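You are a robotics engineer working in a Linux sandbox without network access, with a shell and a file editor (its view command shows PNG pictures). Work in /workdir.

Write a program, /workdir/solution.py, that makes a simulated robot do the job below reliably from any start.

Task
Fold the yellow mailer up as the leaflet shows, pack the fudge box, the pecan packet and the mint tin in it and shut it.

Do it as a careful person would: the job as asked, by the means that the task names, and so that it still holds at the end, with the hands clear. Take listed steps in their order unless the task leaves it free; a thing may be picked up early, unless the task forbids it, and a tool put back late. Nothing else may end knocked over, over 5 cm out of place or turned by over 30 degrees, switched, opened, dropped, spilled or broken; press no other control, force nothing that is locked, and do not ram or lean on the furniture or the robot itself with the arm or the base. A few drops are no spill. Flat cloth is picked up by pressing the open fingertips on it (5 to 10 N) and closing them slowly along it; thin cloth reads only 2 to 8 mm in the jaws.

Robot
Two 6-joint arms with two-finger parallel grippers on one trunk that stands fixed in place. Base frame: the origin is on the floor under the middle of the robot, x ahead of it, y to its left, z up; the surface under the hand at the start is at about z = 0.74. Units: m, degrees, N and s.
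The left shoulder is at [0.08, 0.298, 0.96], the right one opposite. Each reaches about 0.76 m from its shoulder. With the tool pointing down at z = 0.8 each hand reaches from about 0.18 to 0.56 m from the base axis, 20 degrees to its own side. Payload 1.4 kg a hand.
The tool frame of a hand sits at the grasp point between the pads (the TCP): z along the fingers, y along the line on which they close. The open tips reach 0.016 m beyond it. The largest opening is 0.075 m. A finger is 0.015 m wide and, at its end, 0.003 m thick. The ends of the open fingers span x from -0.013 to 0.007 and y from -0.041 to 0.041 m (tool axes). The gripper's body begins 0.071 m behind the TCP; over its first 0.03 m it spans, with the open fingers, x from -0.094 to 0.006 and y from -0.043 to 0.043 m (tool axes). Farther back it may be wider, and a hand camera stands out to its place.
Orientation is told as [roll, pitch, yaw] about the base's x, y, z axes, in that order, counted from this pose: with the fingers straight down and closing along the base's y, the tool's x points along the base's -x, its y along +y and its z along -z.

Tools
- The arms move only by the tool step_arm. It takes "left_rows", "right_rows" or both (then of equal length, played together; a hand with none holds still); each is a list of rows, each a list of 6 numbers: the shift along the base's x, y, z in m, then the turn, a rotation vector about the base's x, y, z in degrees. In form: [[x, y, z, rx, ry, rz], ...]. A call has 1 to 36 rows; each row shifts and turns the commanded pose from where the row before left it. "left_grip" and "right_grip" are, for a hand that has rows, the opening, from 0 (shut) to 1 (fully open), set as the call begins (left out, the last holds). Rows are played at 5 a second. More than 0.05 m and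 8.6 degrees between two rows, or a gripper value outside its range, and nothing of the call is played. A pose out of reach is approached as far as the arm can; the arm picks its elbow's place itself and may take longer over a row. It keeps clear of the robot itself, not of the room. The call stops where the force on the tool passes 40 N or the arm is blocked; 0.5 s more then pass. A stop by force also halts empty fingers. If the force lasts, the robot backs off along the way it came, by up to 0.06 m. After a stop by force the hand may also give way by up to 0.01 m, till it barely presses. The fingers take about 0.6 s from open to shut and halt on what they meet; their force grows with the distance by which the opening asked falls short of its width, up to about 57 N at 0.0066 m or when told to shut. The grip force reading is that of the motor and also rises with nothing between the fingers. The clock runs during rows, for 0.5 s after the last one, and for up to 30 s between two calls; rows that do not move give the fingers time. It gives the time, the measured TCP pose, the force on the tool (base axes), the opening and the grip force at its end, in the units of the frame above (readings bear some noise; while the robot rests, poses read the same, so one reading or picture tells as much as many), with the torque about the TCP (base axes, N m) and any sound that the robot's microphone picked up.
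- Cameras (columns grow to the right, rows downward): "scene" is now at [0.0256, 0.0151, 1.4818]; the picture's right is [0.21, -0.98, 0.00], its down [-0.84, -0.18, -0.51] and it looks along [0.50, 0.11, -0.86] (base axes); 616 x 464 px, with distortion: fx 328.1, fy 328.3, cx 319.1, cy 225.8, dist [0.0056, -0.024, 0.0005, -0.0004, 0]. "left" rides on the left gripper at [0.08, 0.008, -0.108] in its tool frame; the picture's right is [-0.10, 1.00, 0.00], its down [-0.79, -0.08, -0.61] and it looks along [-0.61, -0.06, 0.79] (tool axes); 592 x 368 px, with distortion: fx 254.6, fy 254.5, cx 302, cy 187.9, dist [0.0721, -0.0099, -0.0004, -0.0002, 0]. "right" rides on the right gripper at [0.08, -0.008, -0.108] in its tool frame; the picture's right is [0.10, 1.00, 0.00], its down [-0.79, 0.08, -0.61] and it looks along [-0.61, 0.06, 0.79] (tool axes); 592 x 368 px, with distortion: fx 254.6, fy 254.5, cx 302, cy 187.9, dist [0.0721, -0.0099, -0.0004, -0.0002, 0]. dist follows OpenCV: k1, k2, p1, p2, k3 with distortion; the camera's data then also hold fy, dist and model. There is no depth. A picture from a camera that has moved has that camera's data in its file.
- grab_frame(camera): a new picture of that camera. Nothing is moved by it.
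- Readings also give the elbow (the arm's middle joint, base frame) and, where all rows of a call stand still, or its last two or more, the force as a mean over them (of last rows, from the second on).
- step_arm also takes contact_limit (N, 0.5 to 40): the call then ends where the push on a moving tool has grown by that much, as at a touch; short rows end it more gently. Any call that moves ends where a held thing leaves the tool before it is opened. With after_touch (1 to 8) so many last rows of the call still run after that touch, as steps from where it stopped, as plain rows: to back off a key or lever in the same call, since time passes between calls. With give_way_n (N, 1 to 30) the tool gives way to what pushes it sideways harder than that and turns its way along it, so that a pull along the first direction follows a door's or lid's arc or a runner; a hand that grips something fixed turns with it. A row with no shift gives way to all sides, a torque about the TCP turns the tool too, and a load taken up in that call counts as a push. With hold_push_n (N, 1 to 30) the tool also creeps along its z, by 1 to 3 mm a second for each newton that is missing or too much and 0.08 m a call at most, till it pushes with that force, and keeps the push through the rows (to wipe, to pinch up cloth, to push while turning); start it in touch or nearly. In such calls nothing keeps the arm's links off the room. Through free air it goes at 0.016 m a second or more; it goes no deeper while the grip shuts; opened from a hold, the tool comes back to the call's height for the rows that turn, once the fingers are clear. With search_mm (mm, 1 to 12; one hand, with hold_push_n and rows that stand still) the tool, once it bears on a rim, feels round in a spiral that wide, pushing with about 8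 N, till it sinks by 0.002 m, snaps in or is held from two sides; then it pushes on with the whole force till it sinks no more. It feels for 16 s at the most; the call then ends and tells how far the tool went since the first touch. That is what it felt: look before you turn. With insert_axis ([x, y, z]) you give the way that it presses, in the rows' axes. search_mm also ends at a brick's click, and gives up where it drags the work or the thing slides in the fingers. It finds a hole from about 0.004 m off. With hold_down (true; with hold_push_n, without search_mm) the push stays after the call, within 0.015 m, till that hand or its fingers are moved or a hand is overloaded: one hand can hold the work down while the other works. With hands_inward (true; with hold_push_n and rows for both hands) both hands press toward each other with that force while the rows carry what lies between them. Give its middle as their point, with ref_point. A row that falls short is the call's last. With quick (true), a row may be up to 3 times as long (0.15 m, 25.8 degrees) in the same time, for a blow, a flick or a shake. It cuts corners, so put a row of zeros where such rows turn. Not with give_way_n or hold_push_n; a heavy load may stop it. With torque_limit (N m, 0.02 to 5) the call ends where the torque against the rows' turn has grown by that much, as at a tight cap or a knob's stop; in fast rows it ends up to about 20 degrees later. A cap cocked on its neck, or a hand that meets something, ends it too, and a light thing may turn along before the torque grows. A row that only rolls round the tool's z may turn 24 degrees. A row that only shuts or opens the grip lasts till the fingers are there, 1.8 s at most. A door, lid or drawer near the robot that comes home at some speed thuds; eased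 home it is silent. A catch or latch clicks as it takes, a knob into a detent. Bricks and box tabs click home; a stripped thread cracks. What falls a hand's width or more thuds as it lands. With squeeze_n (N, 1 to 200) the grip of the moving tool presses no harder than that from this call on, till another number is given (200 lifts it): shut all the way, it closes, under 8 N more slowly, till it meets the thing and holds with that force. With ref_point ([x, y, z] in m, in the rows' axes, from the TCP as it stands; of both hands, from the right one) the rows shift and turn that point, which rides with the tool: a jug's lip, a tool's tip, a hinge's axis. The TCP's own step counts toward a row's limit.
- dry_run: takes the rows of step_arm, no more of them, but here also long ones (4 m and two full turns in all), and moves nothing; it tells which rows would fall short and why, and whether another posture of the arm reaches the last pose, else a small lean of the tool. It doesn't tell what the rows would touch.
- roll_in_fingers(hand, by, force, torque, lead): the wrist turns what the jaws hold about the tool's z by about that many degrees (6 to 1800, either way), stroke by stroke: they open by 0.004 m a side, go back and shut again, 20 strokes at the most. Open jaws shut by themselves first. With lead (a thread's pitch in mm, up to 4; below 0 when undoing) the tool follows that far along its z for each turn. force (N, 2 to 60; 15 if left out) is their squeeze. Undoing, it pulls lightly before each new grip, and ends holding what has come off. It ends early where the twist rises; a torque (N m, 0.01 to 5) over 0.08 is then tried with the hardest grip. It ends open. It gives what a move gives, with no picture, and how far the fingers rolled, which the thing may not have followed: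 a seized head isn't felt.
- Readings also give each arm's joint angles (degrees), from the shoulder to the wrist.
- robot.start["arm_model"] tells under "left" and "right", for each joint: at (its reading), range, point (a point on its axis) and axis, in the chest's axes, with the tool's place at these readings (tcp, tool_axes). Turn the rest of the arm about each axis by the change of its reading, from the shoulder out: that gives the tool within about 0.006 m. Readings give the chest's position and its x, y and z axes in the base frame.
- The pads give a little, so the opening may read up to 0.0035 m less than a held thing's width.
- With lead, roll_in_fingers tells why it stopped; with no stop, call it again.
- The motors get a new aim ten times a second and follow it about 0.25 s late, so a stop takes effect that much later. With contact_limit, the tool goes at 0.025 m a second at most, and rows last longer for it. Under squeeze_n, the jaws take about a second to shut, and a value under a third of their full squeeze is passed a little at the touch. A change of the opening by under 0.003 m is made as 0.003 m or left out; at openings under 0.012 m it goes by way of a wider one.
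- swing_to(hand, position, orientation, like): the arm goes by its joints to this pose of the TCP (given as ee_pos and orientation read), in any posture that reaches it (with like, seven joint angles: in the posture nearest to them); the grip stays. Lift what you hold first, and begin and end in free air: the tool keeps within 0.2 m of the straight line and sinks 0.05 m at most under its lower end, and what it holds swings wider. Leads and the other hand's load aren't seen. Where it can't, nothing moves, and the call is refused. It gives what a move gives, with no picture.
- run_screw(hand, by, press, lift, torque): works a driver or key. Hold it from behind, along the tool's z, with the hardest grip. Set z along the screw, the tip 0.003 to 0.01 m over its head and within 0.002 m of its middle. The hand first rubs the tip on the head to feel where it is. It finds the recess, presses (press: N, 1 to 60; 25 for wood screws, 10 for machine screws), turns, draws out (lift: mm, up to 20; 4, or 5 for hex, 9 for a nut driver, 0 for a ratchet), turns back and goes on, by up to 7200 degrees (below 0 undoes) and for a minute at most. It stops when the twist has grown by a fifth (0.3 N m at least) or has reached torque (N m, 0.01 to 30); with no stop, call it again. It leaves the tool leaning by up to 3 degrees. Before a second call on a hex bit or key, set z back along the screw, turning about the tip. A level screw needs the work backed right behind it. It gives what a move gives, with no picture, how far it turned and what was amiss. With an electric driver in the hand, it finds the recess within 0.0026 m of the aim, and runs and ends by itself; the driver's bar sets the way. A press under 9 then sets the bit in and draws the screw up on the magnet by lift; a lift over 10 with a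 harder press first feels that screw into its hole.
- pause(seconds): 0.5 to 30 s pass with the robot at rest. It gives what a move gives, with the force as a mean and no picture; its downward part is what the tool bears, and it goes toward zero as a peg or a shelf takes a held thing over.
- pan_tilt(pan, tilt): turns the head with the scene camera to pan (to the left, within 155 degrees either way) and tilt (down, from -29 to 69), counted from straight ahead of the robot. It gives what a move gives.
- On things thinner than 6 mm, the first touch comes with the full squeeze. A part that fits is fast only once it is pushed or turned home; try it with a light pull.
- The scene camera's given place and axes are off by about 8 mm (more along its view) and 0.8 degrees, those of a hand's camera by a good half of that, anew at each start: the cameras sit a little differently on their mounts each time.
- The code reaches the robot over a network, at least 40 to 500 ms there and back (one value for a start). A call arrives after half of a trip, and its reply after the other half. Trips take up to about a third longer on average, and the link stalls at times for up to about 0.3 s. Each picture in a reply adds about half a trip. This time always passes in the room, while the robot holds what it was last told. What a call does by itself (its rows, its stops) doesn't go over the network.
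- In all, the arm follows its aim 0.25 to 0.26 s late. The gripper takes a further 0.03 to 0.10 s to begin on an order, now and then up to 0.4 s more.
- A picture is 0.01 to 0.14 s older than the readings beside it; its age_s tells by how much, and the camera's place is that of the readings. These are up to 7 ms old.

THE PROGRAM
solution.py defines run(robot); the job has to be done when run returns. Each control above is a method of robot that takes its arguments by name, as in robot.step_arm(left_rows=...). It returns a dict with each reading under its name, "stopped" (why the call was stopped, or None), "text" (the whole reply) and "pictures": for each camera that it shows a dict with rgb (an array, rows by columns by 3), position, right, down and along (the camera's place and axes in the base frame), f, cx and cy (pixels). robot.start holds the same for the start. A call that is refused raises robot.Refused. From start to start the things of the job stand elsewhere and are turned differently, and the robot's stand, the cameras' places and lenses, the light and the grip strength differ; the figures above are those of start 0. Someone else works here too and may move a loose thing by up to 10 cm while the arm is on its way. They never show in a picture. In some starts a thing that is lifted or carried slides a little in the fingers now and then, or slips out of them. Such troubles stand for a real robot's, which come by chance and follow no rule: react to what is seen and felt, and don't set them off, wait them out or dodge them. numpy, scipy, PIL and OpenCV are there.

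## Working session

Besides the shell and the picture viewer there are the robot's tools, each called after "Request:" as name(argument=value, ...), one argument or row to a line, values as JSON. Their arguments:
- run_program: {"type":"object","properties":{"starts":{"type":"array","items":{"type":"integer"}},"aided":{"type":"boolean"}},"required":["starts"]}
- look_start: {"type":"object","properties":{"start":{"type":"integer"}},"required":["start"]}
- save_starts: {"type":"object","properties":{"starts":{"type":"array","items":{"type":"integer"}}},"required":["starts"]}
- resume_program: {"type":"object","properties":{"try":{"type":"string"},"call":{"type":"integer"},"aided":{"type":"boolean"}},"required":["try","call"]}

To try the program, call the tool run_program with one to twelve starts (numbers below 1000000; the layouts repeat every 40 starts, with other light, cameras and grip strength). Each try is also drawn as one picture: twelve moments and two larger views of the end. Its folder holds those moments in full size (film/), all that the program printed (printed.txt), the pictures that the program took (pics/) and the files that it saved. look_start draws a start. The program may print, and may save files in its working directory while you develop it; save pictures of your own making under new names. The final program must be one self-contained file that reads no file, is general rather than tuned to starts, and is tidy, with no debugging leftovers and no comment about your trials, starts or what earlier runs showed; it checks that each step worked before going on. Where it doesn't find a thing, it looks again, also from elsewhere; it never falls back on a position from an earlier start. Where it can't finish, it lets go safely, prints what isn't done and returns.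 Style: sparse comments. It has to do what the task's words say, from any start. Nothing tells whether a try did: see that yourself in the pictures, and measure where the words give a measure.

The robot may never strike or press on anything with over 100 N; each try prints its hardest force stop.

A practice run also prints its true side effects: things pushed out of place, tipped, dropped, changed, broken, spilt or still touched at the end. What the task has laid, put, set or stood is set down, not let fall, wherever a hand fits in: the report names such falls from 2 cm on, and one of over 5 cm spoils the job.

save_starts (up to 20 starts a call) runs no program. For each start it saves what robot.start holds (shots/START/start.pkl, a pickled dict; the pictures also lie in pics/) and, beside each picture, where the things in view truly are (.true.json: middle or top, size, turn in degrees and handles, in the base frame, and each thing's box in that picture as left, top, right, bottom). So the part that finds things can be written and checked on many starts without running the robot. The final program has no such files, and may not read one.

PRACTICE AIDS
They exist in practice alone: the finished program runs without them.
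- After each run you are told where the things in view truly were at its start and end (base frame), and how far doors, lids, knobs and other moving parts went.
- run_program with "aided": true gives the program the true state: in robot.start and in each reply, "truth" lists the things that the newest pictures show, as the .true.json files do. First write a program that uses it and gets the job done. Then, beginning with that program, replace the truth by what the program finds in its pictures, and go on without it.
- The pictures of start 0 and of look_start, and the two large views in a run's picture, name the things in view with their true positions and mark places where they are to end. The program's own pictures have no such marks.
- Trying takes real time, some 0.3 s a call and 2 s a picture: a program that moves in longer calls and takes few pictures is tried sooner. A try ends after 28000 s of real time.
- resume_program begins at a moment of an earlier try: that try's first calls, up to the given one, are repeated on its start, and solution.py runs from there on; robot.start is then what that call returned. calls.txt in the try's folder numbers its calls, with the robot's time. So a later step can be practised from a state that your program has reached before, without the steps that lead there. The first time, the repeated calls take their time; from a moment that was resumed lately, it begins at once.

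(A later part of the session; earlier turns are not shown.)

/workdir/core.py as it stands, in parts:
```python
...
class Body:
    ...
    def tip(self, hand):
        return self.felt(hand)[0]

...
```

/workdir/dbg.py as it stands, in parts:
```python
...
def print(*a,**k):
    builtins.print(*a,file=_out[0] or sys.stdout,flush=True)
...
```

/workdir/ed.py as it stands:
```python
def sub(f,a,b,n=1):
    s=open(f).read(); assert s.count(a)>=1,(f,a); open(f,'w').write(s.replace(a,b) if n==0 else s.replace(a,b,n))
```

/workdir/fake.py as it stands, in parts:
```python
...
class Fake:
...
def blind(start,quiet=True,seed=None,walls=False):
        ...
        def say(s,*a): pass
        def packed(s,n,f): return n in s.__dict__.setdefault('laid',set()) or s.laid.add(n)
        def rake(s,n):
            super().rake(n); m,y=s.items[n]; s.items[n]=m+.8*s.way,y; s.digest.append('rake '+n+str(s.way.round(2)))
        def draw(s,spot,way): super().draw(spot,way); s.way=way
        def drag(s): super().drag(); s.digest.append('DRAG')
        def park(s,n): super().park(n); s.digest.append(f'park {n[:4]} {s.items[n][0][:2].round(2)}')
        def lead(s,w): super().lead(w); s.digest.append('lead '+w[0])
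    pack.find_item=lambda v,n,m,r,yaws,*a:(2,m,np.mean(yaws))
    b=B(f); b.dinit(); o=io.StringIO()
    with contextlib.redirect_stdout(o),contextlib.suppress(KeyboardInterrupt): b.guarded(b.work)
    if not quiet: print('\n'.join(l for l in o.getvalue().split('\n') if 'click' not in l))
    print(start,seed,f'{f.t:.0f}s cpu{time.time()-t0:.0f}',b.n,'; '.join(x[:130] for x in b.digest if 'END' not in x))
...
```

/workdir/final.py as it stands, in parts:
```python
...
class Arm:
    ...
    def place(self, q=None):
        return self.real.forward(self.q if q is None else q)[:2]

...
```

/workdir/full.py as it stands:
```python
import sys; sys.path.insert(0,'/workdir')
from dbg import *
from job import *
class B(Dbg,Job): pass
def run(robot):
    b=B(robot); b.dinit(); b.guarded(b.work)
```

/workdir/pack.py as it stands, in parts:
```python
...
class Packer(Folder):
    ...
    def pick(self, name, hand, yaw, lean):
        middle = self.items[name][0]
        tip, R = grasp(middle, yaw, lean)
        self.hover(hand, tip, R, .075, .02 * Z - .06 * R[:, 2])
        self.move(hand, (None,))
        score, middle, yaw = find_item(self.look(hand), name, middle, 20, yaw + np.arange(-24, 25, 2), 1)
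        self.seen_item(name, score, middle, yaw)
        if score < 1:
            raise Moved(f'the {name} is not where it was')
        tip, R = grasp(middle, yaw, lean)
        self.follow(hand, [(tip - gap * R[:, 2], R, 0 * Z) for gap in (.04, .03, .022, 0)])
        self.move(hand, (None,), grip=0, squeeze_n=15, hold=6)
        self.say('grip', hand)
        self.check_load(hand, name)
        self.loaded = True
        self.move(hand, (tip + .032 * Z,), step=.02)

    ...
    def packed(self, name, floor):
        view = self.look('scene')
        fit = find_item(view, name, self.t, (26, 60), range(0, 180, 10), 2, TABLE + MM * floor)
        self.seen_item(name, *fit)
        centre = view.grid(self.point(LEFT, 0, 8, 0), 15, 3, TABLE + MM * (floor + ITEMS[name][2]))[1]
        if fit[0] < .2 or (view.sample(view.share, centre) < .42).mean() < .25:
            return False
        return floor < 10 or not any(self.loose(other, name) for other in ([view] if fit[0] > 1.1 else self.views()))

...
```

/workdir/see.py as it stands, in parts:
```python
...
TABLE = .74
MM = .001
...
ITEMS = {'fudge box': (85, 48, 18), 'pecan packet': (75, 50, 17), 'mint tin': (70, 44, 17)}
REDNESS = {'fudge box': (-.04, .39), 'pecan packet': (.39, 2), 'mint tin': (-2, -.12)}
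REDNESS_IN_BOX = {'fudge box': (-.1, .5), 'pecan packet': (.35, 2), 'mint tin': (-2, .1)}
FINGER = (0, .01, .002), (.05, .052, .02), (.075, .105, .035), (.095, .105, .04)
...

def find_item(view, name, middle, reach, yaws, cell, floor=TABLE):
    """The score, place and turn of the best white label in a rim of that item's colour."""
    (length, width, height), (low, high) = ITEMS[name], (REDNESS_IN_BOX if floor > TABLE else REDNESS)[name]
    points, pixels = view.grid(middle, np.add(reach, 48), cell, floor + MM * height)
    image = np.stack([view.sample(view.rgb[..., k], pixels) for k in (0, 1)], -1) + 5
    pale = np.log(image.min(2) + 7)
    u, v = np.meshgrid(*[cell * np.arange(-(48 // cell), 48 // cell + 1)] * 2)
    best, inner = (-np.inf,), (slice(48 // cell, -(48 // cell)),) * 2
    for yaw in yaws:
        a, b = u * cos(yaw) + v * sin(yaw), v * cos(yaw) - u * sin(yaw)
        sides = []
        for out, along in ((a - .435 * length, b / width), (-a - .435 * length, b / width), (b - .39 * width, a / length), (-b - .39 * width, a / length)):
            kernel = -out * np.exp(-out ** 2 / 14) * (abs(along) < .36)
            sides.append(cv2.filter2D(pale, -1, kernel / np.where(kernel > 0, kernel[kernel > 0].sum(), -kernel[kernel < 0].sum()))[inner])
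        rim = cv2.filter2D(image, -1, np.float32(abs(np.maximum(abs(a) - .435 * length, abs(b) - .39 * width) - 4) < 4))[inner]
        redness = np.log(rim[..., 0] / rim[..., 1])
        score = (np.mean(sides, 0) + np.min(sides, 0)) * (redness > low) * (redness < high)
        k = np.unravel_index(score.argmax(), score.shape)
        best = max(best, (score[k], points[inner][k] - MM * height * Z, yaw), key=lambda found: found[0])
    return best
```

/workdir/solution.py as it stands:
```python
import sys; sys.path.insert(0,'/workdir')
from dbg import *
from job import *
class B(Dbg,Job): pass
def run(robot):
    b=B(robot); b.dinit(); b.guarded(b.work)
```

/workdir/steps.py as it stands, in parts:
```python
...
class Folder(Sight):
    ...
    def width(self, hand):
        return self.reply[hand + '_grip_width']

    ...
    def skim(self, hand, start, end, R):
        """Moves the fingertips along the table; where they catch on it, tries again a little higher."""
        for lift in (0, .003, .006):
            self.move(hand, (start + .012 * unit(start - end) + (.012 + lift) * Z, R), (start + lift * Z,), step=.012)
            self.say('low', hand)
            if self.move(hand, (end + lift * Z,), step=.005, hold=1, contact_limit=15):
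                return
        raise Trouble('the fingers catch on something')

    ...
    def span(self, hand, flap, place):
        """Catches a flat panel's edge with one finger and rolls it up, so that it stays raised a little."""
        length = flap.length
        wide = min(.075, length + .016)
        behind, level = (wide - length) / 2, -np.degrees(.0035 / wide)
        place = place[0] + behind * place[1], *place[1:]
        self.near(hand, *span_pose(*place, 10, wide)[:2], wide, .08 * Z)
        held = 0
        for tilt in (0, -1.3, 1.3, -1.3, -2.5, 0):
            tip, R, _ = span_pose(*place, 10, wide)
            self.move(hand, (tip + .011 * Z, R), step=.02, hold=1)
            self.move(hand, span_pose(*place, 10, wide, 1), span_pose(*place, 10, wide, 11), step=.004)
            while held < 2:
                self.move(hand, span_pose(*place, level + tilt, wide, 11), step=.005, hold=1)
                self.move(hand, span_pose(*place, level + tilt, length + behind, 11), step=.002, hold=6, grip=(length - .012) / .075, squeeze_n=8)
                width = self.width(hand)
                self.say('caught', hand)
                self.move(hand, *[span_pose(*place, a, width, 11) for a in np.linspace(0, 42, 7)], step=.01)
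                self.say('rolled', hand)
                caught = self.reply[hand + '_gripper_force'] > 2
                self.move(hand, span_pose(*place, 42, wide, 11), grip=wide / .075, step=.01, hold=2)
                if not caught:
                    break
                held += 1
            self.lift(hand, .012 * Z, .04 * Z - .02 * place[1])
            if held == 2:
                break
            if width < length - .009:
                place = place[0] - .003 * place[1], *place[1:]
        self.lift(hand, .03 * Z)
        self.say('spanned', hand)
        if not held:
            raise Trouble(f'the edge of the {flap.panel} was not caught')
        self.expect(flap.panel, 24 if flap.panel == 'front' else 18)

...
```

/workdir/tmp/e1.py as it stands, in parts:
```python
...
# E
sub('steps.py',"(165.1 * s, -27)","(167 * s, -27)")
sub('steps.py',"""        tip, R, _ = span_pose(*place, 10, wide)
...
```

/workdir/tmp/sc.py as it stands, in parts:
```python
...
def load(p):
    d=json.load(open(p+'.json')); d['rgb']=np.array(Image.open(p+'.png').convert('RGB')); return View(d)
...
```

```bash
cd /workdir && python3 - <<'E'
import pickle,numpy as np
rows=pickle.load(open('tmp/loosestat.pkl','rb'))
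by={}
for r in rows: by.setdefault(r[2],{}).setdefault((r[0][0],r[1][0]),[]).append(r[6])
o=[]
for run,d in by.items():
    if ('p','s') in d: o.append((min(d['p','s']),run,{k[0]+k[1]:np.round(v,2).tolist() for k,v in sorted(d.items())}))
o.sort()
for x in o[:9]+o[-3:]: print(x[1],x[2])
o=[(max(d['f','h']),run,{k[0]+k[1]:np.round(v,2).tolist() for k,v in sorted(d.items())}) for run,d in by.items() if ('f','h') in d]; o.sort()
print()
for x in o[-5:]: print(x[1],x[2])
E
```

```text
128_start2015 {'fs': [0.10000000149011612, 0.10000000149011612], 'mh': [-0.6200000047683716, -0.5699999928474426], 'ms': [-0.4099999964237213, -0.4000000059604645], 'ph': [0.9599999785423279, 0.8199999928474426], 'ps': [0.4399999976158142, 0.4300000071525574, 0.5, 0.5400000214576721]}
117_start25 {'fs': [0.1599999964237213], 'mh': [-0.4300000071525574], 'ms': [-0.25999999046325684, -0.3100000023841858], 'ps': [0.4399999976158142]}
110_start21 {'fs': [0.019999999552965164, 0.029999999329447746, 0.009999999776482582], 'mh': [-0.5799999833106995, -0.47999998927116394], 'ms': [-0.49000000953674316, -0.4699999988079071, -0.4699999988079071], 'ph': [0.7400000095367432], 'ps': [0.44999998807907104, 0.46000000834465027, 0.4699999988079071]}
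123_start2027 {'fh': [0.1599999964237213, 0.18000000715255737, 0.2199999988079071, 0.09000000357627869], 'fs': [0.05999999865889549, 0.05999999865889549, 0.05000000074505806, 0.05000000074505806, 0.05000000074505806, 0.05999999865889549], 'mh': [-0.5400000214576721, -0.4399999976158142], 'ms': [-0.5899999737739563, -0.5799999833106995, -0.5899999737739563, -0.550000011920929, -0.6200000047683716], 'ph': [0.6000000238418579, 0.6000000238418579], 'ps': [0.46000000834465027, 0.46000000834465027, 0.6299999952316284, 0.5299999713897705]}
110_start23 {'fh': [0.20000000298023224, 0.10000000149011612], 'fs': [0.11999999731779099, 0.10999999940395355, 0.10999999940395355], 'mh': [-0.5, -0.46000000834465027], 'ms': [-0.38999998569488525, -0.38999998569488525, -0.4099999964237213], 'ph': [0.7900000214576721, 0.6200000047683716], 'ps': [0.4699999988079071, 0.47999998927116394]}
128_start3002 {'fh': [0.23000000417232513, 0.1599999964237213], 'fs': [0.029999999329447746, 0.029999999329447746, 0.07999999821186066], 'mh': [-0.550000011920929, -0.46000000834465027], 'ms': [-0.5199999809265137, -0.5], 'ph': [0.8199999928474426, 0.6100000143051147], 'ps': [0.550000011920929, 0.5099999904632568]}
115_start15 {'fs': [0.10000000149011612, 0.10000000149011612], 'mh': [-0.46000000834465027, -0.4000000059604645], 'ms': [-0.5699999928474426, -0.550000011920929], 'ph': [1.0800000429153442, 0.8100000023841858], 'ps': [0.5299999713897705, 0.5199999809265137, 0.6299999952316284, 0.6200000047683716]}
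118_start43 {'fh': [0.3100000023841858, 0.18000000715255737], 'fs': [0.14000000059604645, 0.15000000596046448], 'mh': [-0.5199999809265137], 'ms': [-0.5, -0.47999998927116394], 'ph': [1.0, 0.8799999952316284], 'ps': [0.6299999952316284, 0.5199999809265137]}
106_start5 {'fh': [0.23999999463558197, 0.17000000178813934], 'fs': [0.12999999523162842, 0.12999999523162842], 'ms': [-0.4000000059604645, -0.3799999952316284], 'ph': [0.949999988079071, 0.6800000071525574], 'ps': [0.5600000023841858, 0.5199999809265137]}
118_start78 {'fh': [0.30000001192092896, 0.25999999046325684], 'fs': [0.1899999976158142, 0.1899999976158142], 'mh': [-0.41999998688697815, -0.3499999940395355], 'ms': [-0.4699999988079071, -0.47999998927116394, -0.44999998807907104], 'ph': [1.0499999523162842, 0.7200000286102295], 'ps': [0.7200000286102295, 0.7699999809265137]}
115_start29 {'mh': [-0.5], 'ms': [-0.4000000059604645], 'ph': [0.8999999761581421], 'ps': [0.7300000190734863]}
106_start22 {'fh': [0.20000000298023224], 'fs': [0.20000000298023224, 0.20000000298023224], 'mh': [-0.44999998807907104, -0.36000001430511475], 'ms': [-0.4399999976158142], 'ph': [0.7099999785423279], 'ps': [0.7599999904632568, 0.7599999904632568]}

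106_start6 {'fh': [0.36000001430511475, 0.25], 'fs': [0.1899999976158142, 0.18000000715255737], 'ms': [-0.3799999952316284, -0.3799999952316284], 'ph': [0.75, 0.7699999809265137], 'ps': [0.5699999928474426, 0.5899999737739563, 0.6299999952316284]}
123_start2010 {'fh': [0.3700000047683716, 0.27000001072883606], 'fs': [0.23000000417232513, 0.23000000417232513, 0.25, 0.25999999046325684], 'mh': [-0.5699999928474426, -0.4300000071525574], 'ms': [-0.36000001430511475, -0.36000001430511475], 'ph': [1.0399999618530273, 0.8500000238418579], 'ps': [0.7200000286102295, 0.6600000262260437]}
117_start24 {'fh': [0.3700000047683716], 'fs': [0.20999999344348907], 'mh': [-0.49000000953674316], 'ms': [-0.3700000047683716], 'ph': [1.0499999523162842], 'ps': [0.6000000238418579, 0.6899999976158142]}
118_start77 {'fh': [0.2800000011920929, 0.27000001072883606, 0.3799999952316284, 0.25], 'fs': [0.1899999976158142, 0.1899999976158142, 0.2199999988079071, 0.20000000298023224], 'mh': [-0.4399999976158142, -0.3199999928474426], 'ms': [-0.3499999940395355, -0.3400000035762787, -0.3499999940395355], 'ph': [1.0299999713897705, 0.6800000071525574], 'ps': [0.6600000262260437, 0.6600000262260437]}
115_start30 {'fh': [0.3799999952316284, 0.23999999463558197], 'fs': [0.1899999976158142, 0.20000000298023224], 'mh': [-0.6100000143051147, -0.4000000059604645], 'ms': [-0.49000000953674316, -0.5], 'ph': [0.8700000047683716, 0.7699999809265137], 'ps': [0.6800000071525574, 0.7200000286102295]}
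```

```bash
cd /workdir && python3 - <<'E'
from ed import sub
sub('see.py',"REDNESS = {'fudge box': (-.04, .39), 'pecan packet': (.39, 2), 'mint tin': (-2, -.12)}\nREDNESS_IN_BOX = {'fudge box': (-.1, .5), 'pecan packet': (.35, 2), 'mint tin': (-2, .1)}",
 "REDNESS = {'fudge box': (-.07, .36), 'pecan packet': (.36, 2), 'mint tin': (-2, -.12)}\nWIDE_REDNESS = {'fudge box': (-.12, .55), 'pecan packet': (.33, 2), 'mint tin': (-2, .1)}")
sub('see.py',"def find_item(view, name, middle, reach, yaws, cell, floor=TABLE):","def find_item(view, name, middle, reach, yaws, cell, floor=TABLE, colours=REDNESS):")
sub('see.py',"(REDNESS_IN_BOX if floor > TABLE else REDNESS)[name]","colours[name]")
sub('pack.py',"middle, 20, yaw + np.arange(-24, 25, 2), 1)","middle, 20, yaw + np.arange(-24, 25, 2), 1, colours=WIDE_REDNESS)")
sub('pack.py',"range(0, 180, 10), 2, TABLE + MM * floor)","range(0, 180, 10), 2, TABLE + MM * floor, WIDE_REDNESS)")
sub('fake.py',"pack.find_item=lambda v,n,m,r,yaws,*a:","pack.find_item=lambda v,n,m,r,yaws,*a,**k:")
E
ls tmp/*.py | tr '\n' ' '; grep -l "loose(" tmp/*.py; grep -n "rolled\|caught\|lead \[" runs/128_start3002/dbg.txt | cut -c1-150 | head -30
```

```text
tmp/a.py tmp/an.py tmp/an2.py tmp/an3.py tmp/an4.py tmp/an5.py tmp/an6.py tmp/beside_wrap.py tmp/cal0.py tmp/cal1.py tmp/cal2.py tmp/cal3.py tmp/cal4.py tmp/chk.py tmp/cov2.py tmp/cov3.py tmp/cover.py tmp/crop.py tmp/crops.py tmp/data.py tmp/down.py tmp/drag_wrap.py tmp/drift.py tmp/drift2.py tmp/e1.py tmp/endp.py tmp/feet.py tmp/final_119.py tmp/final_122.py tmp/final_125.py tmp/fit0.py tmp/foot36.py tmp/fp.py tmp/fs.py tmp/g.py tmp/gap.py tmp/gap2.py tmp/give.py tmp/guard.py tmp/guard2.py tmp/h1.py tmp/h2.py tmp/hand.py tmp/hit.py tmp/holdroom.py tmp/inbox.py tmp/inhand.py tmp/it.py tmp/items.py tmp/l.py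 tmp/lab.py tmp/lay.py tmp/lev.py tmp/lev2.py tmp/lev3.py tmp/lid2.py tmp/lid3.py tmp/lidreach.py tmp/lidreach2.py tmp/lk.py tmp/loosestat.py tmp/pack_115.py tmp/pk.py tmp/plansim.py tmp/q.py tmp/r.py tmp/raw.py tmp/reach1.py tmp/rect.py tmp/resurvey.py tmp/rimstat.py tmp/rival.py tmp/roll_wrap.py tmp/s1.py tmp/s16.py tmp/sc.py tmp/scan1.py tmp/scan2.py tmp/scan3.py tmp/scan4.py tmp/shotfit.py tmp/shotstat.py tmp/shut_wrap.py tmp/spans.py tmp/spanstat.py tmp/steps_115.py tmp/t_items.py tmp/t_loc.py tmp/t_tint.py tmp/tab.py tmp/tab2.py tmp/tips.py tmp/top.py tmp/tr.py tmp/v1.py tmp/v2.py tmp/final_122.py
tmp/final_125.py
25:[70] 128s lead [0.   7.85] [   0.42    0.06 -215.  ] left front 0 -1
27:[78] caught r[37 -89 3] e[1 5 -3] F[-2 -3 11] w68.2/7  | M[0.41, 0.077, 0.741] y-161 t0 
28:[79] rolled r[42 -70 21] e[-4 -4 4] F[-1 -1 10] w53.5/0  | M[0.41, 0.078, 0.741] y-161 t0 
29:[85] caught r[34 -93 4] e[4 9 -5] F[3 2 8] w59.0/5  | M[0.411, 0.076, 0.742] y-161 t0 
30:[86] rolled r[40 -75 21] e[-2 4 1] F[-2 -4 8] w51.5/0  | M[0.411, 0.076, 0.742] y-161 t0 
31:[92] caught r[35 -89 5] e[3 5 -4] F[-1 -1 11] w55.2/5  | M[0.413, 0.072, 0.741] y-161 t0 F=2 
32:[93] rolled r[39 -74 21] e[-1 5 0] F[-2 -4 8] w51.5/0  | M[0.413, 0.072, 0.742] y-161 t0 
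33:[99] caught r[33 -95 3] e[5 8 -4] F[1 2 8] w55.4/5  | M[0.413, 0.072, 0.742] y-161 t0 
34:[100] rolled r[41 -75 22] e[-3 3 -1] F[-2 -2 9] w53.9/0  | M[0.413, 0.072, 0.741] y-161 t0 
35:[106] caught r[23 -106 16] e[15 16 -18] F[11 10 17] w59.0/9  | M[0.411, 0.075, 0.742] y-161 t0 
36:[107] rolled r[51 -60 -8] e[-13 -16 30] F[-2 -1 5] w54.1/0  | M[0.425, 0.082, 0.742] y-163 t0 
37:[113] caught r[36 -94 4] e[2 4 -4] F[-2 -3 12] w62.7/6  | M[0.424, 0.08, 0.742] y-163 t0 
38:[114] rolled r[39 -76 22] e[-1 -2 2] F[-3 -1 8] w54.6/0  | M[0.424, 0.08, 0.742] y-163 t0 
40:[117] 229s TROUBLE raise_wall the edge of the front was not caught lead>take>span
43:[124] 240s lead [0.   3.68] [   0.42   -0.06 -145.  ] left front 18 -1
45:[132] caught l[44 -89 2] e[-6 5 -2] F[1 -2 14] w68.2/8  | M[0.423, 0.08, 0.741] y-163 t0 
46:[133] rolled l[44 -72 22] e[-6 -2 4] F[1 -1 10] w52.6/0  | M[0.423, 0.081, 0.741] y-163 t0 F=3 
47:[139] caught l[44 -91 2] e[-6 7 -3] F[2 -3 16] w67.3/8  | M[0.422, 0.082, 0.742] y-163 t0 F=3 
48:[140] rolled l[44 -77 22] e[-6 4 4] F[1 -2 10] w51.5/0  | M[0.423, 0.081, 0.742] y-163 t0 F=4 
49:[146] caught l[43 -89 4] e[-5 5 -2] F[0 -2 15] w67.5/5  | M[0.423, 0.081, 0.742] y-163 t0 F=5 
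50:[147] rolled l[42 -77 22] e[-4 3 4] F[2 -2 9] w53.2/0  | M[0.423, 0.081, 0.742] y-163 t0 F=5 
51:[153] caught l[44 -91 2] e[-6 7 -3] F[1 -3 17] w67.3/6  | M[0.422, 0.082, 0.742] y-163 t0 F=5 
52:[154] rolled l[45 -80 26] e[-7 6 0] F[2 -3 10] w60.9/7  | M[0.423, 0.081, 0.741] y-163 t0 F=50 
53:[157] caught l[46 -92 3] e[-8 8 -3] F[1 -4 16] w59.6/8  | M[0.423, 0.083, 0.742] y-163 t0 F=16 
54:[158] rolled l[47 -79 26] e[-9 9 -3] F[2 -3 11] w57.0/10  | M[0.423, 0.083, 0.741] y-163 t0 F=64 
70:[186] 375s lead [ 0.  -8.1] [  0.39   0.06 -35.  ] left front -18 1
76:[205] caught l[117 81 3] e[-7 1 -3] F[1 -2 9] w46.0/5  | M[0.409, 0.059, 0.742] y-123 t0 F=73 rbe=2 rw=1 
77:[206] rolled l[107 80 19] e[-8 2 -1] F[2 -3 12] w43.6/9  | M[0.409, 0.059, 0.742] y-123 t0 F=73 rbe=46 rw=1 
78:[209] caught l[118 82 3] e[-8 0 -3] F[2 2 11] w45.5/7  | M[0.408, 0.058, 0.742] y-123 t0 F=73 rbe=10 rw=1 
79:[210] rolled l[106 80 18] e[-8 2 -1] F[1 -4 12] w45.3/7  | M[0.408, 0.058, 0.742] y-123 t0 F=73 rbe=55 rw=1 
```

```bash
cd /workdir && cat > tmp/span2.py <<'E'
import re,glob,numpy as np
rows=[]
for f in sorted(glob.glob('runs/1[012][0-9]_start*/dbg.txt')):
    if int(f[5:8])<106: continue
    L=open(f).read().split('\n'); k=0
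    for a,b in zip(L,L[1:]):
        if ' spanned ' in a or 'TROUBLE' in a: k=0
        m=re.match(r'\[(\d+)\] caught (\w)\[(.*?)\] e\[(.*?)\] F\[(.*?)\] w(\S+)/(\d+)',a); r=re.match(r'\[(\d+)\] rolled (\w)\[(.*?)\] e\[(.*?)\] F\[(.*?)\] w(\S+)/(\d+)(.*)',b)
        if m and r:
            p,e,F=(np.array(x.split(),float) for x in m.group(3,4,5)); w=float(m[6]); ok=float(r[7])>2
            if abs(p[0])<70: kind,inner,eo='front',-p[1]-w/2-54,e[1]
            elif abs(p[0])<150: kind,inner,eo='ear',abs(p[0])-w/2-90,-e[0]*np.sign(p[0])
            else: kind,inner,eo='liner',abs(p[0])-w/2-167,-e[0]*np.sign(p[0])
            if k<10: rows.append((kind,f[5:-8],int(m[1]),k,ok,inner,eo,w,F[2]))
            k+=10 if ok else 1
for kind,length in (('front',65),('ear',48.3),('liner',62.9)):
    R=[r for r in rows if r[0]==kind]; print(kind,len(R),'first-try ok',np.mean([r[4] for r in R if r[3]==0]).round(2),'tries',np.bincount([r[3] for r in R]),'ok by try',np.bincount([r[3] for r in R if r[4]]))
    for name,sel in (('ok',lambda r:r[4]),('edge met, lost',lambda r:not r[4] and r[7]>length-3),('edge missed',lambda r:not r[4] and r[7]<=length-3)):
        A=np.array([r[5:] for r in R if sel(r)])
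        if len(A): print('  ',name,len(A),'inner',np.percentile(A[:,0],[5,25,50,75,95]).round(1),'e',np.percentile(A[:,1],[5,50,95]).round(1),'w',np.percentile(A[:,2],[5,50,95]).round(1),'F',np.percentile(A[:,3],[5,50,95]))
    for lo,hi in ((-20,-2),(-2,0),(0,2),(2,4),(4,20)):
        S=[r[4] for r in R if r[7]>length-3 and lo<=r[5]<hi]; print('    inner',lo,hi,len(S),np.round(np.mean(S),2) if S else '')
E
python3 tmp/span2.py
```

```text
front 65 first-try ok 0.15 tries [20 17 10 10  4  4] ok by try [3 7 0 3]
   ok 13 inner [0.5 3.4 5.5 5.8 6.8] e [3.  6.  7.8] w [59.3 62.6 66.8] F [ 9.2 11.  15.8]
   edge met, lost 21 inner [-3.6 -1.8  1.2  2.2  4.8] e [1. 4. 7.] w [62.5 67.5 69.8] F [10. 12. 15.]
   edge missed 31 inner [ 7.1  9.8 12.2 15.8 22.2] e [ 2.  7. 13.] w [53.  54.8 59. ] F [ 8.  11.  14.5]
    inner -20 -2 2 0.0
    inner -2 0 6 0.17
    inner 0 2 7 0.14
    inner 2 4 7 0.29
    inner 4 20 7 0.57
ear 196 first-try ok 0.34 tries [100  66  16  10   3   1] ok by try [34 50  6  7  2]
   ok 99 inner [-4.6 -2.   0.9  2.5  5.3] e [3.  6.  8.1] w [44.2 50.6 57.2] F [ 8.  12.  15.1]
   edge met, lost 90 inner [-8.1 -4.9 -2.5 -1.4  1.9] e [1. 4. 7.] w [50.2 54.  59.6] F [10.   13.   15.55]
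   edge missed 7 inner [ 3.9  4.7  6.2  8.2 11.1] e [-0.4  4.   8.5] w [36.4 37.5 39.4] F [ 7.3 10.  12. ]
    inner -20 -2 82 0.3
    inner -2 0 37 0.32
    inner 0 2 32 0.88
    inner 2 4 22 0.86
    inner 4 20 9 0.89
liner 115 first-try ok 0.91 tries [102   9   1   1   1   1] ok by try [93  8  0  0  0  1]
   ok 102 inner [-4.4 -2.5 -0.9  0.6  8.6] e [2. 4. 7.] w [58.1 65.9 70.2] F [ 9. 11. 12.]
   edge met, lost 4 inner [-0.2 -0.2  1.   2.5  3.4] e [4.2 5.5 8.5] w [65.7 66.6 68.2] F [12.3 14.5 15. ]
   edge missed 9 inner [ 9.8 10.6 11.4 12.4 15.1] e [ 8.  10.  12.2] w [50.8 51.9 55.1] F [ 9.  12.  15.6]
    inner -20 -2 29 1.0
    inner -2 0 45 0.96
    inner 0 2 16 1.0
    inner 2 4 7 0.71
    inner 4 20 2 1.0
```

```bash
cd /workdir && cat >> tmp/span2.py <<'E'
for kind,length in (('front',65),('ear',48.3),('liner',62.9)):
    print(kind); seq=[]
    for r in [r for r in rows if r[0]==kind]:
        if r[3]==0: seq.append([r[1]])
        seq[-1].append(f"{r[7]-length:+.0f}({r[5]+r[7]-length:+.0f}){'OK' if r[4] else ''}")
    for s in seq:
        if len(s)>(2 if kind=='liner' else 3 if kind=='ear' else 1): print('  ',*s)
E
python3 tmp/span2.py | sed -n '/^front$/,$p'
```

```text
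front
   106_start11 +3(+3) +1(+5) +3(+5) +1(+7)OK
   106_start2 -12(+1) -11(+2) -11(-1) -7(+9)
   106_start4 -2(-1) -3(+1)OK
   106_start8 +5(+3) -3(+3)OK
   110_start13 +1(+3) -4(+2)OK
   110_start20 +5(+3) -2(+3)OK
   110_start26 +2(+1) +1(+1)OK
   115_start28 -2(+1) +0(+2)OK
   115_start32 +3(+1) -9(+0) +0(-3) -5(-0) -10(+0) -9(-2)
   115_start32 -1(+0)OK
   115_start34 -6(+1)OK
   118_start42 -2(+3)OK
   118_start43 +2(+1) -2(+2) +8(+2) -5(+1)OK
   118_start78 -3(+0) -6(+2)OK
   126_start3002 +2(+4) -11(+4) -12(-3) -12(+7)
   126_start3002 -12(+1) -10(+2) -11(-0) -8(+10)
   126_start3002 -8(+1) -10(+0) -11(-2) -10(+4) -11(+11) -12(+9)
   126_start3002 -10(+2) -8(+3) -11(-1) -10(+5) -8(+16) -12(+7)
   128_start3002 +3(+4) -6(+4) -10(-2) -10(+4) -6(+16) -2(+6)
   128_start3002 +3(+4) +2(+6) +2(+4) +2(+6)OK
ear
   106_start1 +3(+3) +6(+4) +11(+4) +6(+4) +0(+4)OK
   106_start17 +8(+4) +7(+6) -11(-6) +6(+9) +4(+11)OK
   110_start10 +4(+2) +5(+3) -4(-2)OK
   110_start18 +2(+1) +8(+5) +9(+1)OK
   110_start19 +9(+2) +8(+6) +14(+6) +8(+6)OK
   110_start21 +6(+1) +5(+3) +3(-2)OK
   110_start24 +6(+0) +5(+2) -11(-5) -8(-4) -11(-1) -11(-4)
   110_start26 +4(+3) +9(+5) -1(+0)OK
   115_start15 +7(+1) +8(+3) +11(+2) +9(+4)OK
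   115_start27 +6(+2) +7(+4) +10(+1)OK
   115_start28 +8(+3) +8(+6) +8(-1) +2(+2)OK
   115_start29 +11(+5) +5(+5) +14(+5) +5(+4)OK
   115_start29 +3(+1) -1(+2) -1(-0)OK
   118_start73 +9(+4) +4(+6) +8(+5) +4(+5)OK
   123_start2015 +9(+2) +5(+4) -10(-6) -1(+5)OK
   123_start2027 +4(+1) +8(+3) +9(+0) +6(+2)OK
liner
   106_start1 -10(+1) -1(+7)OK
   110_start13 -11(-1) -6(+2)OK
   110_start14 -12(+1) -7(+5)OK
   110_start18 -10(-1) -6(+5)OK
   118_start41 -12(+1) -5(+6)OK
   118_start69 -11(-0) -10(+3)OK
   118_start73 +4(+3) -1(+3)OK
   123_start2010 -12(-0) -7(+4)OK
   123_start2015 +3(+5) +4(+7) +6(+5) -6(+4) -11(+5) +8(+8)OK
```

```bash
cd /workdir && python3 - <<'E'
from ed import sub
sub('steps.py','''        place = place[0] + behind * place[1], *place[1:]
        self.near''','''        edge, place = place[0] - length * place[1], (place[0] + behind * place[1], *place[1:])
        self.near''')
sub('steps.py','''                width = self.width(hand)
                self.say('caught', hand)''','''                width = self.width(hand)
                on_top = width < length - .009 and (edge - self.tip(hand)) @ place[1] + width / 2 < .0035
                self.say('caught', hand)''')
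sub('steps.py','''            if width < length - .009:
                place''','''            if on_top:
                place''')
sub('steps.py','(start + lift * Z,), step=.012)','(start + lift * Z,), step=.007)')
E
sed -n '/    def span(self/,/    def span_place/p' steps.py; cp full.py solution.py; SEEDS='[None]' timeout 500 python3 fake.py 1 2
```

```text
    def span(self, hand, flap, place):
        """Catches a flat panel's edge with one finger and rolls it up, so that it stays raised a little."""
        length = flap.length
        wide = min(.075, length + .016)
        behind, level = (wide - length) / 2, -np.degrees(.0035 / wide)
        edge, place = place[0] - length * place[1], (place[0] + behind * place[1], *place[1:])
        self.near(hand, *span_pose(*place, 10, wide)[:2], wide, .08 * Z)
        held = 0
        for tilt in (0, -1.3, 1.3, -1.3, -2.5, 0):
            tip, R, _ = span_pose(*place, 10, wide)
            self.move(hand, (tip + .011 * Z, R), step=.02, hold=1)
            self.move(hand, span_pose(*place, 10, wide, 1), span_pose(*place, 10, wide, 11), step=.004)
            while held < 2:
                self.move(hand, span_pose(*place, level + tilt, wide, 11), step=.005, hold=1)
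                self.move(hand, span_pose(*place, level + tilt, length + behind, 11), step=.002, hold=6, grip=(length - .012) / .075, squeeze_n=8)
                width = self.width(hand)
                on_top = width < length - .009 and (edge - self.tip(hand)) @ place[1] + width / 2 < .0035
                self.say('caught', hand)
                self.move(hand, *[span_pose(*place, a, width, 11) for a in np.linspace(0, 42, 7)], step=.01)
                self.say('rolled', hand)
                caught = self.reply[hand + '_gripper_force'] > 2
                self.move(hand, span_pose(*place, 42, wide, 11), grip=wide / .075, step=.01, hold=2)
                if not caught:
                    break
                held += 1
            self.lift(hand, .012 * Z, .04 * Z - .02 * place[1])
            if held == 2:
                break
            if on_top:
                place = place[0] - .003 * place[1], *place[1:]
        self.lift(hand, .03 * Z)
        self.say('spanned', hand)
        if not held:
            raise Trouble(f'the edge of the {flap.panel} was not caught')
        self.expect(flap.panel, 24 if flap.panel == 'front' else 18)

    def span_place(self, flap, camera, lean):
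1 None 773s cpu8 422 [  0.52  -0.13 156.  ]; park mint [ 0.35 -0.42]; park peca [0.35 0.38]; lead f; lead b; lead b
2 None 775s cpu7 427 [  0.41   0.08 -70.  ]; park mint [ 0.36 -0.38]; park peca [0.44 0.38]; lead f; lead b; park fudg [0.34 0.34]
```

Request:
run_program(
  starts=[3004,3005,3006,3007,3008,3009,3010,3011,3012,3013,3014,3016],
  aided=true,
)

```text
start 3004: the program ran to its end; ended at 923 s after 522 calls; force stops 0; side effects: none; picture: runs/129_start3004/film.png
truly, at the start (base frame, m): yellow mailer middle [0.398, 0.005, 0.741], turned -167.0 degrees; fudge box middle [0.494, 0.411, 0.749], turned 131.0 degrees; yellow mailer inside top [0.399, 0.001, 0.743], turned -167.0 degrees; pecan packet middle [0.478, 0.261, 0.748], turned -143.0 degrees; mint tin middle [0.238, -0.207, 0.748], turned -129.0 degrees; yellow mailer right back ear middle [0.306, -0.103, 0.741], turned to 0.0 degrees (shut 90.0, open 0.0); yellow mailer right outer wall middle [0.275, -0.022, 0.741], turned to -0.0 degrees (shut 90.0, open 0.0); yellow mailer right lid wing middle [0.332, -0.185, 0.741], turned to 0.0 degrees (shut 90.0, open 0.0); yellow mailer right wall top middle [0.24, -0.03, 0.741], turned to 0.0 degrees (shut 90.0, open 0.0); yellow mailer back wall middle [0.417, -0.079, 0.741], turned to -0.0 degrees (shut 90.0, open 0.0); yellow mailer right inner wall middle [0.206, -0.038, 0.741], turned to 0.0 degrees (shut 90.0, open 0.0); yellow mailer lid middle [0.435, -0.162, 0.741], turned to -0.0 degrees (shut 90.0, open 0.0); yellow mailer right front ear middle [0.268, 0.063, 0.741], turned to -0.0 degrees (shut 90.0, open 0.0); yellow mailer front wall middle [0.379, 0.089, 0.741], turned to 0.0 degrees (shut 90.0, open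 0.0); yellow mailer tuck flap middle [0.453, -0.241, 0.741], turned to -0.0 degrees (shut 90.0, open 0.0); yellow mailer left back ear middle [0.528, -0.053, 0.741], turned to 0.0 degrees (shut 90.0, open 0.0)
truly, at the end (base frame, m): yellow mailer middle [0.432, -0.016, 0.741], turned -92.0 degrees; pecan packet middle [0.438, -0.018, 0.769], turned 178.0 degrees; yellow mailer right wall top middle [0.429, -0.106, 0.806], turned to 92.6 degrees (shut 90.0, open 0.0)
truly, parts that move: yellow mailer right back ear turns from 90 (shut) to 0 (open) degrees: 0 at the start, -5.1 to 144.9 on the way, 89.5 at the end; yellow mailer right outer wall turns from 90 (shut) to 0 (open) degrees: -0 at the start, -2.2 to 90.4 on the way, 89.6 at the end; yellow mailer right lid wing turns from 90 (shut) to 0 (open) degrees: 0 at the start, -0.1 to 93.9 on the way, 89.1 at the end; yellow mailer right wall top turns from 90 (shut) to 0 (open) degrees: 0 at the start, -2.7 to 99.2 on the way, 92.6 at the end; yellow mailer back wall turns from 90 (shut) to 0 (open) degrees: -0 at the start, -0.2 to 140.2 on the way, 91 at the end; yellow mailer right inner wall turns from 90 (shut) to 0 (open) degrees: 0 at the start, -0.1 to 111.4 on the way, 86.8 at the end; yellow mailer lid turns from 90 (shut) to 0 (open) degrees: -0 at the start, -0.9 to 91.5 on the way, 91.5 at the end; yellow mailer right front ear turns from 90 (shut) to 0 (open) degrees: -0 at the start, -5.8 to 151.3 on the way, 89.5 at the end
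DIGEST
[522] 922s END 12:48:07 13:02:06 | M[0.432, -0.016, 0.741] y-92 t0 rt=92.6

start 3005: the program ran to its end; ended at 994 s after 545 calls; force stops 0; side effects: none; picture: runs/129_start3005/film.png
truly, at the start (base frame, m): yellow mailer middle [0.342, -0.091, 0.741], turned -89.0 degrees; fudge box middle [0.292, 0.199, 0.749], turned 75.0 degrees; yellow mailer inside top [0.346, -0.091, 0.743], turned -89.0 degrees; pecan packet middle [0.491, 0.238, 0.748], turned -126.0 degrees; mint tin middle [0.584, -0.305, 0.748], turned 133.0 degrees; yellow mailer right outer wall middle [0.345, -0.217, 0.741], turned to -0.0 degrees (shut 90.0, open 0.0); yellow mailer right wall top middle [0.345, -0.253, 0.741], turned to 0.0 degrees (shut 90.0, open 0.0); yellow mailer right front ear middle [0.259, -0.206, 0.741], turned to -0.0 degrees (shut 90.0, open 0.0); yellow mailer right inner wall middle [0.346, -0.288, 0.741], turned to 0.0 degrees (shut 90.0, open 0.0); yellow mailer right back ear middle [0.429, -0.202, 0.741], turned to 0.0 degrees (shut 90.0, open 0.0); yellow mailer front wall middle [0.255, -0.093, 0.741], turned to 0.0 degrees (shut 90.0, open 0.0); yellow mailer back wall middle [0.428, -0.089, 0.741], turned to -0.0 degrees (shut 90.0, open 0.0); yellow mailer left front ear middle [0.254, 0.021, 0.741], turned to -0.0 degrees (shut 90.0, open 0.0); yellow mailer left wall top middle [0.338, 0.071, 0.741], turned to 0.0 degrees (shut 90.0, open 0.0); yellow mailer left inner wall middle [0.337, 0.106, 0.741], turned to 0.0 degrees (shut 90.0, open 0.0); yellow mailer left outer wall middle [0.339, 0.035, 0.741], turned to -0.0 degrees (shut 90.0, open 0.0)
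truly, at the end (base frame, m): yellow mailer middle [0.434, 0.001, 0.741], turned -85.0 degrees; pecan packet middle [0.432, -0.001, 0.769], turned -176.0 degrees
truly, parts that move: yellow mailer right outer wall turns from 90 (shut) to 0 (open) degrees: -0 at the start, -1.8 to 90.4 on the way, 89.6 at the end; yellow mailer right wall top turns from 90 (shut) to 0 (open) degrees: 0 at the start, -3.8 to 99.2 on the way, 90.7 at the end; yellow mailer right front ear turns from 90 (shut) to 0 (open) degrees: -0 at the start, -5.2 to 153 on the way, 89.5 at the end; yellow mailer right inner wall turns from 90 (shut) to 0 (open) degrees: 0 at the start, 0 to 110.9 on the way, 88.5 at the end; yellow mailer right back ear turns from 90 (shut) to 0 (open) degrees: 0 at the start, -4.3 to 142.5 on the way, 89.5 at the end; yellow mailer front wall turns from 90 (shut) to 0 (open) degrees: 0 at the start, -0.2 to 140.2 on the way, 89.3 at the end; yellow mailer back wall turns from 90 (shut) to 0 (open) degrees: -0 at the start, -0.1 to 139.6 on the way, 91 at the end; yellow mailer left front ear turns from 90 (shut) to 0 (open) degrees: -0 at the start, -18.1 to 148.6 on the way, 89.5 at the end
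DIGEST
[545] 994s END 12:47:33 13:02:58 | M[0.434, 0.001, 0.741] y-85 t0

start 3006: the program ran to its end; ended at 1028 s after 578 calls; force stops 0; side effects: none; picture: runs/129_start3006/film.png
truly, at the start (base frame, m): yellow mailer middle [0.335, 0.0, 0.741], turned -86.0 degrees; fudge box middle [0.413, 0.23, 0.749], turned 84.0 degrees; yellow mailer inside top [0.339, 0.0, 0.743], turned -86.0 degrees; pecan packet middle [0.581, 0.24, 0.748], turned -137.0 degrees; mint tin middle [0.415, -0.377, 0.748], turned -81.0 degrees; yellow mailer left wall top middle [0.325, 0.161, 0.741], turned to 0.0 degrees (shut 90.0, open 0.0); yellow mailer right outer wall middle [0.343, -0.126, 0.741], turned to -0.0 degrees (shut 90.0, open 0.0); yellow mailer left inner wall middle [0.323, 0.197, 0.741], turned to 0.0 degrees (shut 90.0, open 0.0); yellow mailer left outer wall middle [0.328, 0.126, 0.741], turned to -0.0 degrees (shut 90.0, open 0.0); yellow mailer right front ear middle [0.258, -0.119, 0.741], turned to -0.0 degrees (shut 90.0, open 0.0); yellow mailer right wall top middle [0.346, -0.162, 0.741], turned to 0.0 degrees (shut 90.0, open 0.0); yellow mailer left back ear middle [0.413, 0.119, 0.741], turned to 0.0 degrees (shut 90.0, open 0.0); yellow mailer right inner wall middle [0.348, -0.197, 0.741], turned to 0.0 degrees (shut 90.0, open 0.0); yellow mailer right back ear middle [0.427, -0.108, 0.741], turned to 0.0 degrees (shut 90.0, open 0.0); yellow mailer front wall middle [0.249, -0.006, 0.741], turned to 0.0 degrees (shut 90.0, open 0.0); yellow mailer left front ear middle [0.243, 0.108, 0.741], turned to -0.0 degrees (shut 90.0, open 0.0)
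truly, at the end (base frame, m): yellow mailer middle [0.438, 0.003, 0.741], turned -85.0 degrees; pecan packet middle [0.441, -0.002, 0.769], turned -175.0 degrees
truly, parts that move: yellow mailer left wall top turns from 90 (shut) to 0 (open) degrees: 0 at the start, -2.8 to 99.1 on the way, 92.5 at the end; yellow mailer right outer wall turns from 90 (shut) to 0 (open) degrees: -0 at the start, -2.1 to 90.4 on the way, 89.6 at the end; yellow mailer left inner wall turns from 90 (shut) to 0 (open) degrees: 0 at the start, 0 to 111.7 on the way, 86.9 at the end; yellow mailer left outer wall turns from 90 (shut) to 0 (open) degrees: -0 at the start, -0.1 to 90.5 on the way, 89.6 at the end; yellow mailer right front ear turns from 90 (shut) to 0 (open) degrees: -0 at the start, -4.9 to 149.9 on the way, 89.5 at the end; yellow mailer right wall top turns from 90 (shut) to 0 (open) degrees: 0 at the start, -3.3 to 99.2 on the way, 92.2 at the end; yellow mailer left back ear turns from 90 (shut) to 0 (open) degrees: 0 at the start, -5.4 to 143.2 on the way, 89.5 at the end; yellow mailer right inner wall turns from 90 (shut) to 0 (open) degrees: 0 at the start, 0 to 111.7 on the way, 87.1 at the end
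DIGEST
[578] 1028s END 12:47:49 13:03:31 | M[0.438, 0.003, 0.741] y-85 t0

start 3007: the program ran to its end; ended at 1026 s after 560 calls; force stops 0; side effects: none; picture: runs/129_start3007/film.png
truly, at the start (base frame, m): yellow mailer middle [0.437, -0.131, 0.741], turned -41.0 degrees; fudge box middle [0.366, 0.267, 0.749], turned -90.0 degrees; yellow mailer inside top [0.439, -0.128, 0.743], turned -41.0 degrees; pecan packet middle [0.549, 0.304, 0.748], turned -45.0 degrees; mint tin middle [0.49, -0.364, 0.748], turned -134.0 degrees; yellow mailer front wall middle [0.38, -0.196, 0.741], turned to 0.0 degrees (shut 90.0, open 0.0); yellow mailer left front ear middle [0.295, -0.12, 0.741], turned to -0.0 degrees (shut 90.0, open 0.0); yellow mailer left inner wall middle [0.288, -0.001, 0.741], turned to -0.0 degrees (shut 90.0, open 0.0); yellow mailer left wall top middle [0.315, -0.024, 0.741], turned to -0.0 degrees (shut 90.0, open 0.0); yellow mailer left back ear middle [0.407, 0.008, 0.741], turned to 0.0 degrees (shut 90.0, open 0.0); yellow mailer left outer wall middle [0.342, -0.048, 0.741], turned to -0.0 degrees (shut 90.0, open 0.0); yellow mailer right front ear middle [0.466, -0.27, 0.741], turned to -0.0 degrees (shut 90.0, open 0.0); yellow mailer left lid wing middle [0.47, 0.068, 0.741], turned to 0.0 degrees (shut 90.0, open 0.0); yellow mailer back wall middle [0.494, -0.065, 0.741], turned to -0.0 degrees (shut 90.0, open 0.0); yellow mailer right outer wall middle [0.531, -0.214, 0.741], turned to -0.0 degrees (shut 90.0, open 0.0); yellow mailer right wall top middle [0.558, -0.237, 0.741], turned to 0.0 degrees (shut 90.0, open 0.0)
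truly, at the end (base frame, m): yellow mailer middle [0.443, -0.016, 0.741], turned -86.0 degrees; pecan packet middle [0.446, -0.021, 0.769], turned 3.0 degrees
truly, parts that move: yellow mailer front wall turns from 90 (shut) to 0 (open) degrees: 0 at the start, -0.4 to 140.8 on the way, 89.3 at the end; yellow mailer left front ear turns from 90 (shut) to 0 (open) degrees: -0 at the start, -14.6 to 146.4 on the way, 89.5 at the end; yellow mailer left inner wall turns from 90 (shut) to 0 (open) degrees: -0 at the start, -0.1 to 110.5 on the way, 86.9 at the end; yellow mailer left wall top turns from 90 (shut) to 0 (open) degrees: -0 at the start, -3.7 to 99.3 on the way, 92.5 at the end; yellow mailer left back ear turns from 90 (shut) to 0 (open) degrees: 0 at the start, 0 to 144.5 on the way, 89.5 at the end; yellow mailer left outer wall turns from 90 (shut) to 0 (open) degrees: -0 at the start, -9.3 to 90.4 on the way, 89.6 at the end; yellow mailer right front ear turns from 90 (shut) to 0 (open) degrees: -0 at the start, -6.1 to 146.1 on the way, 89.5 at the end; yellow mailer left lid wing turns from 90 (shut) to 0 (open) degrees: 0 at the start, -12.8 to 102.2 on the way, 89.1 at the end
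DIGEST
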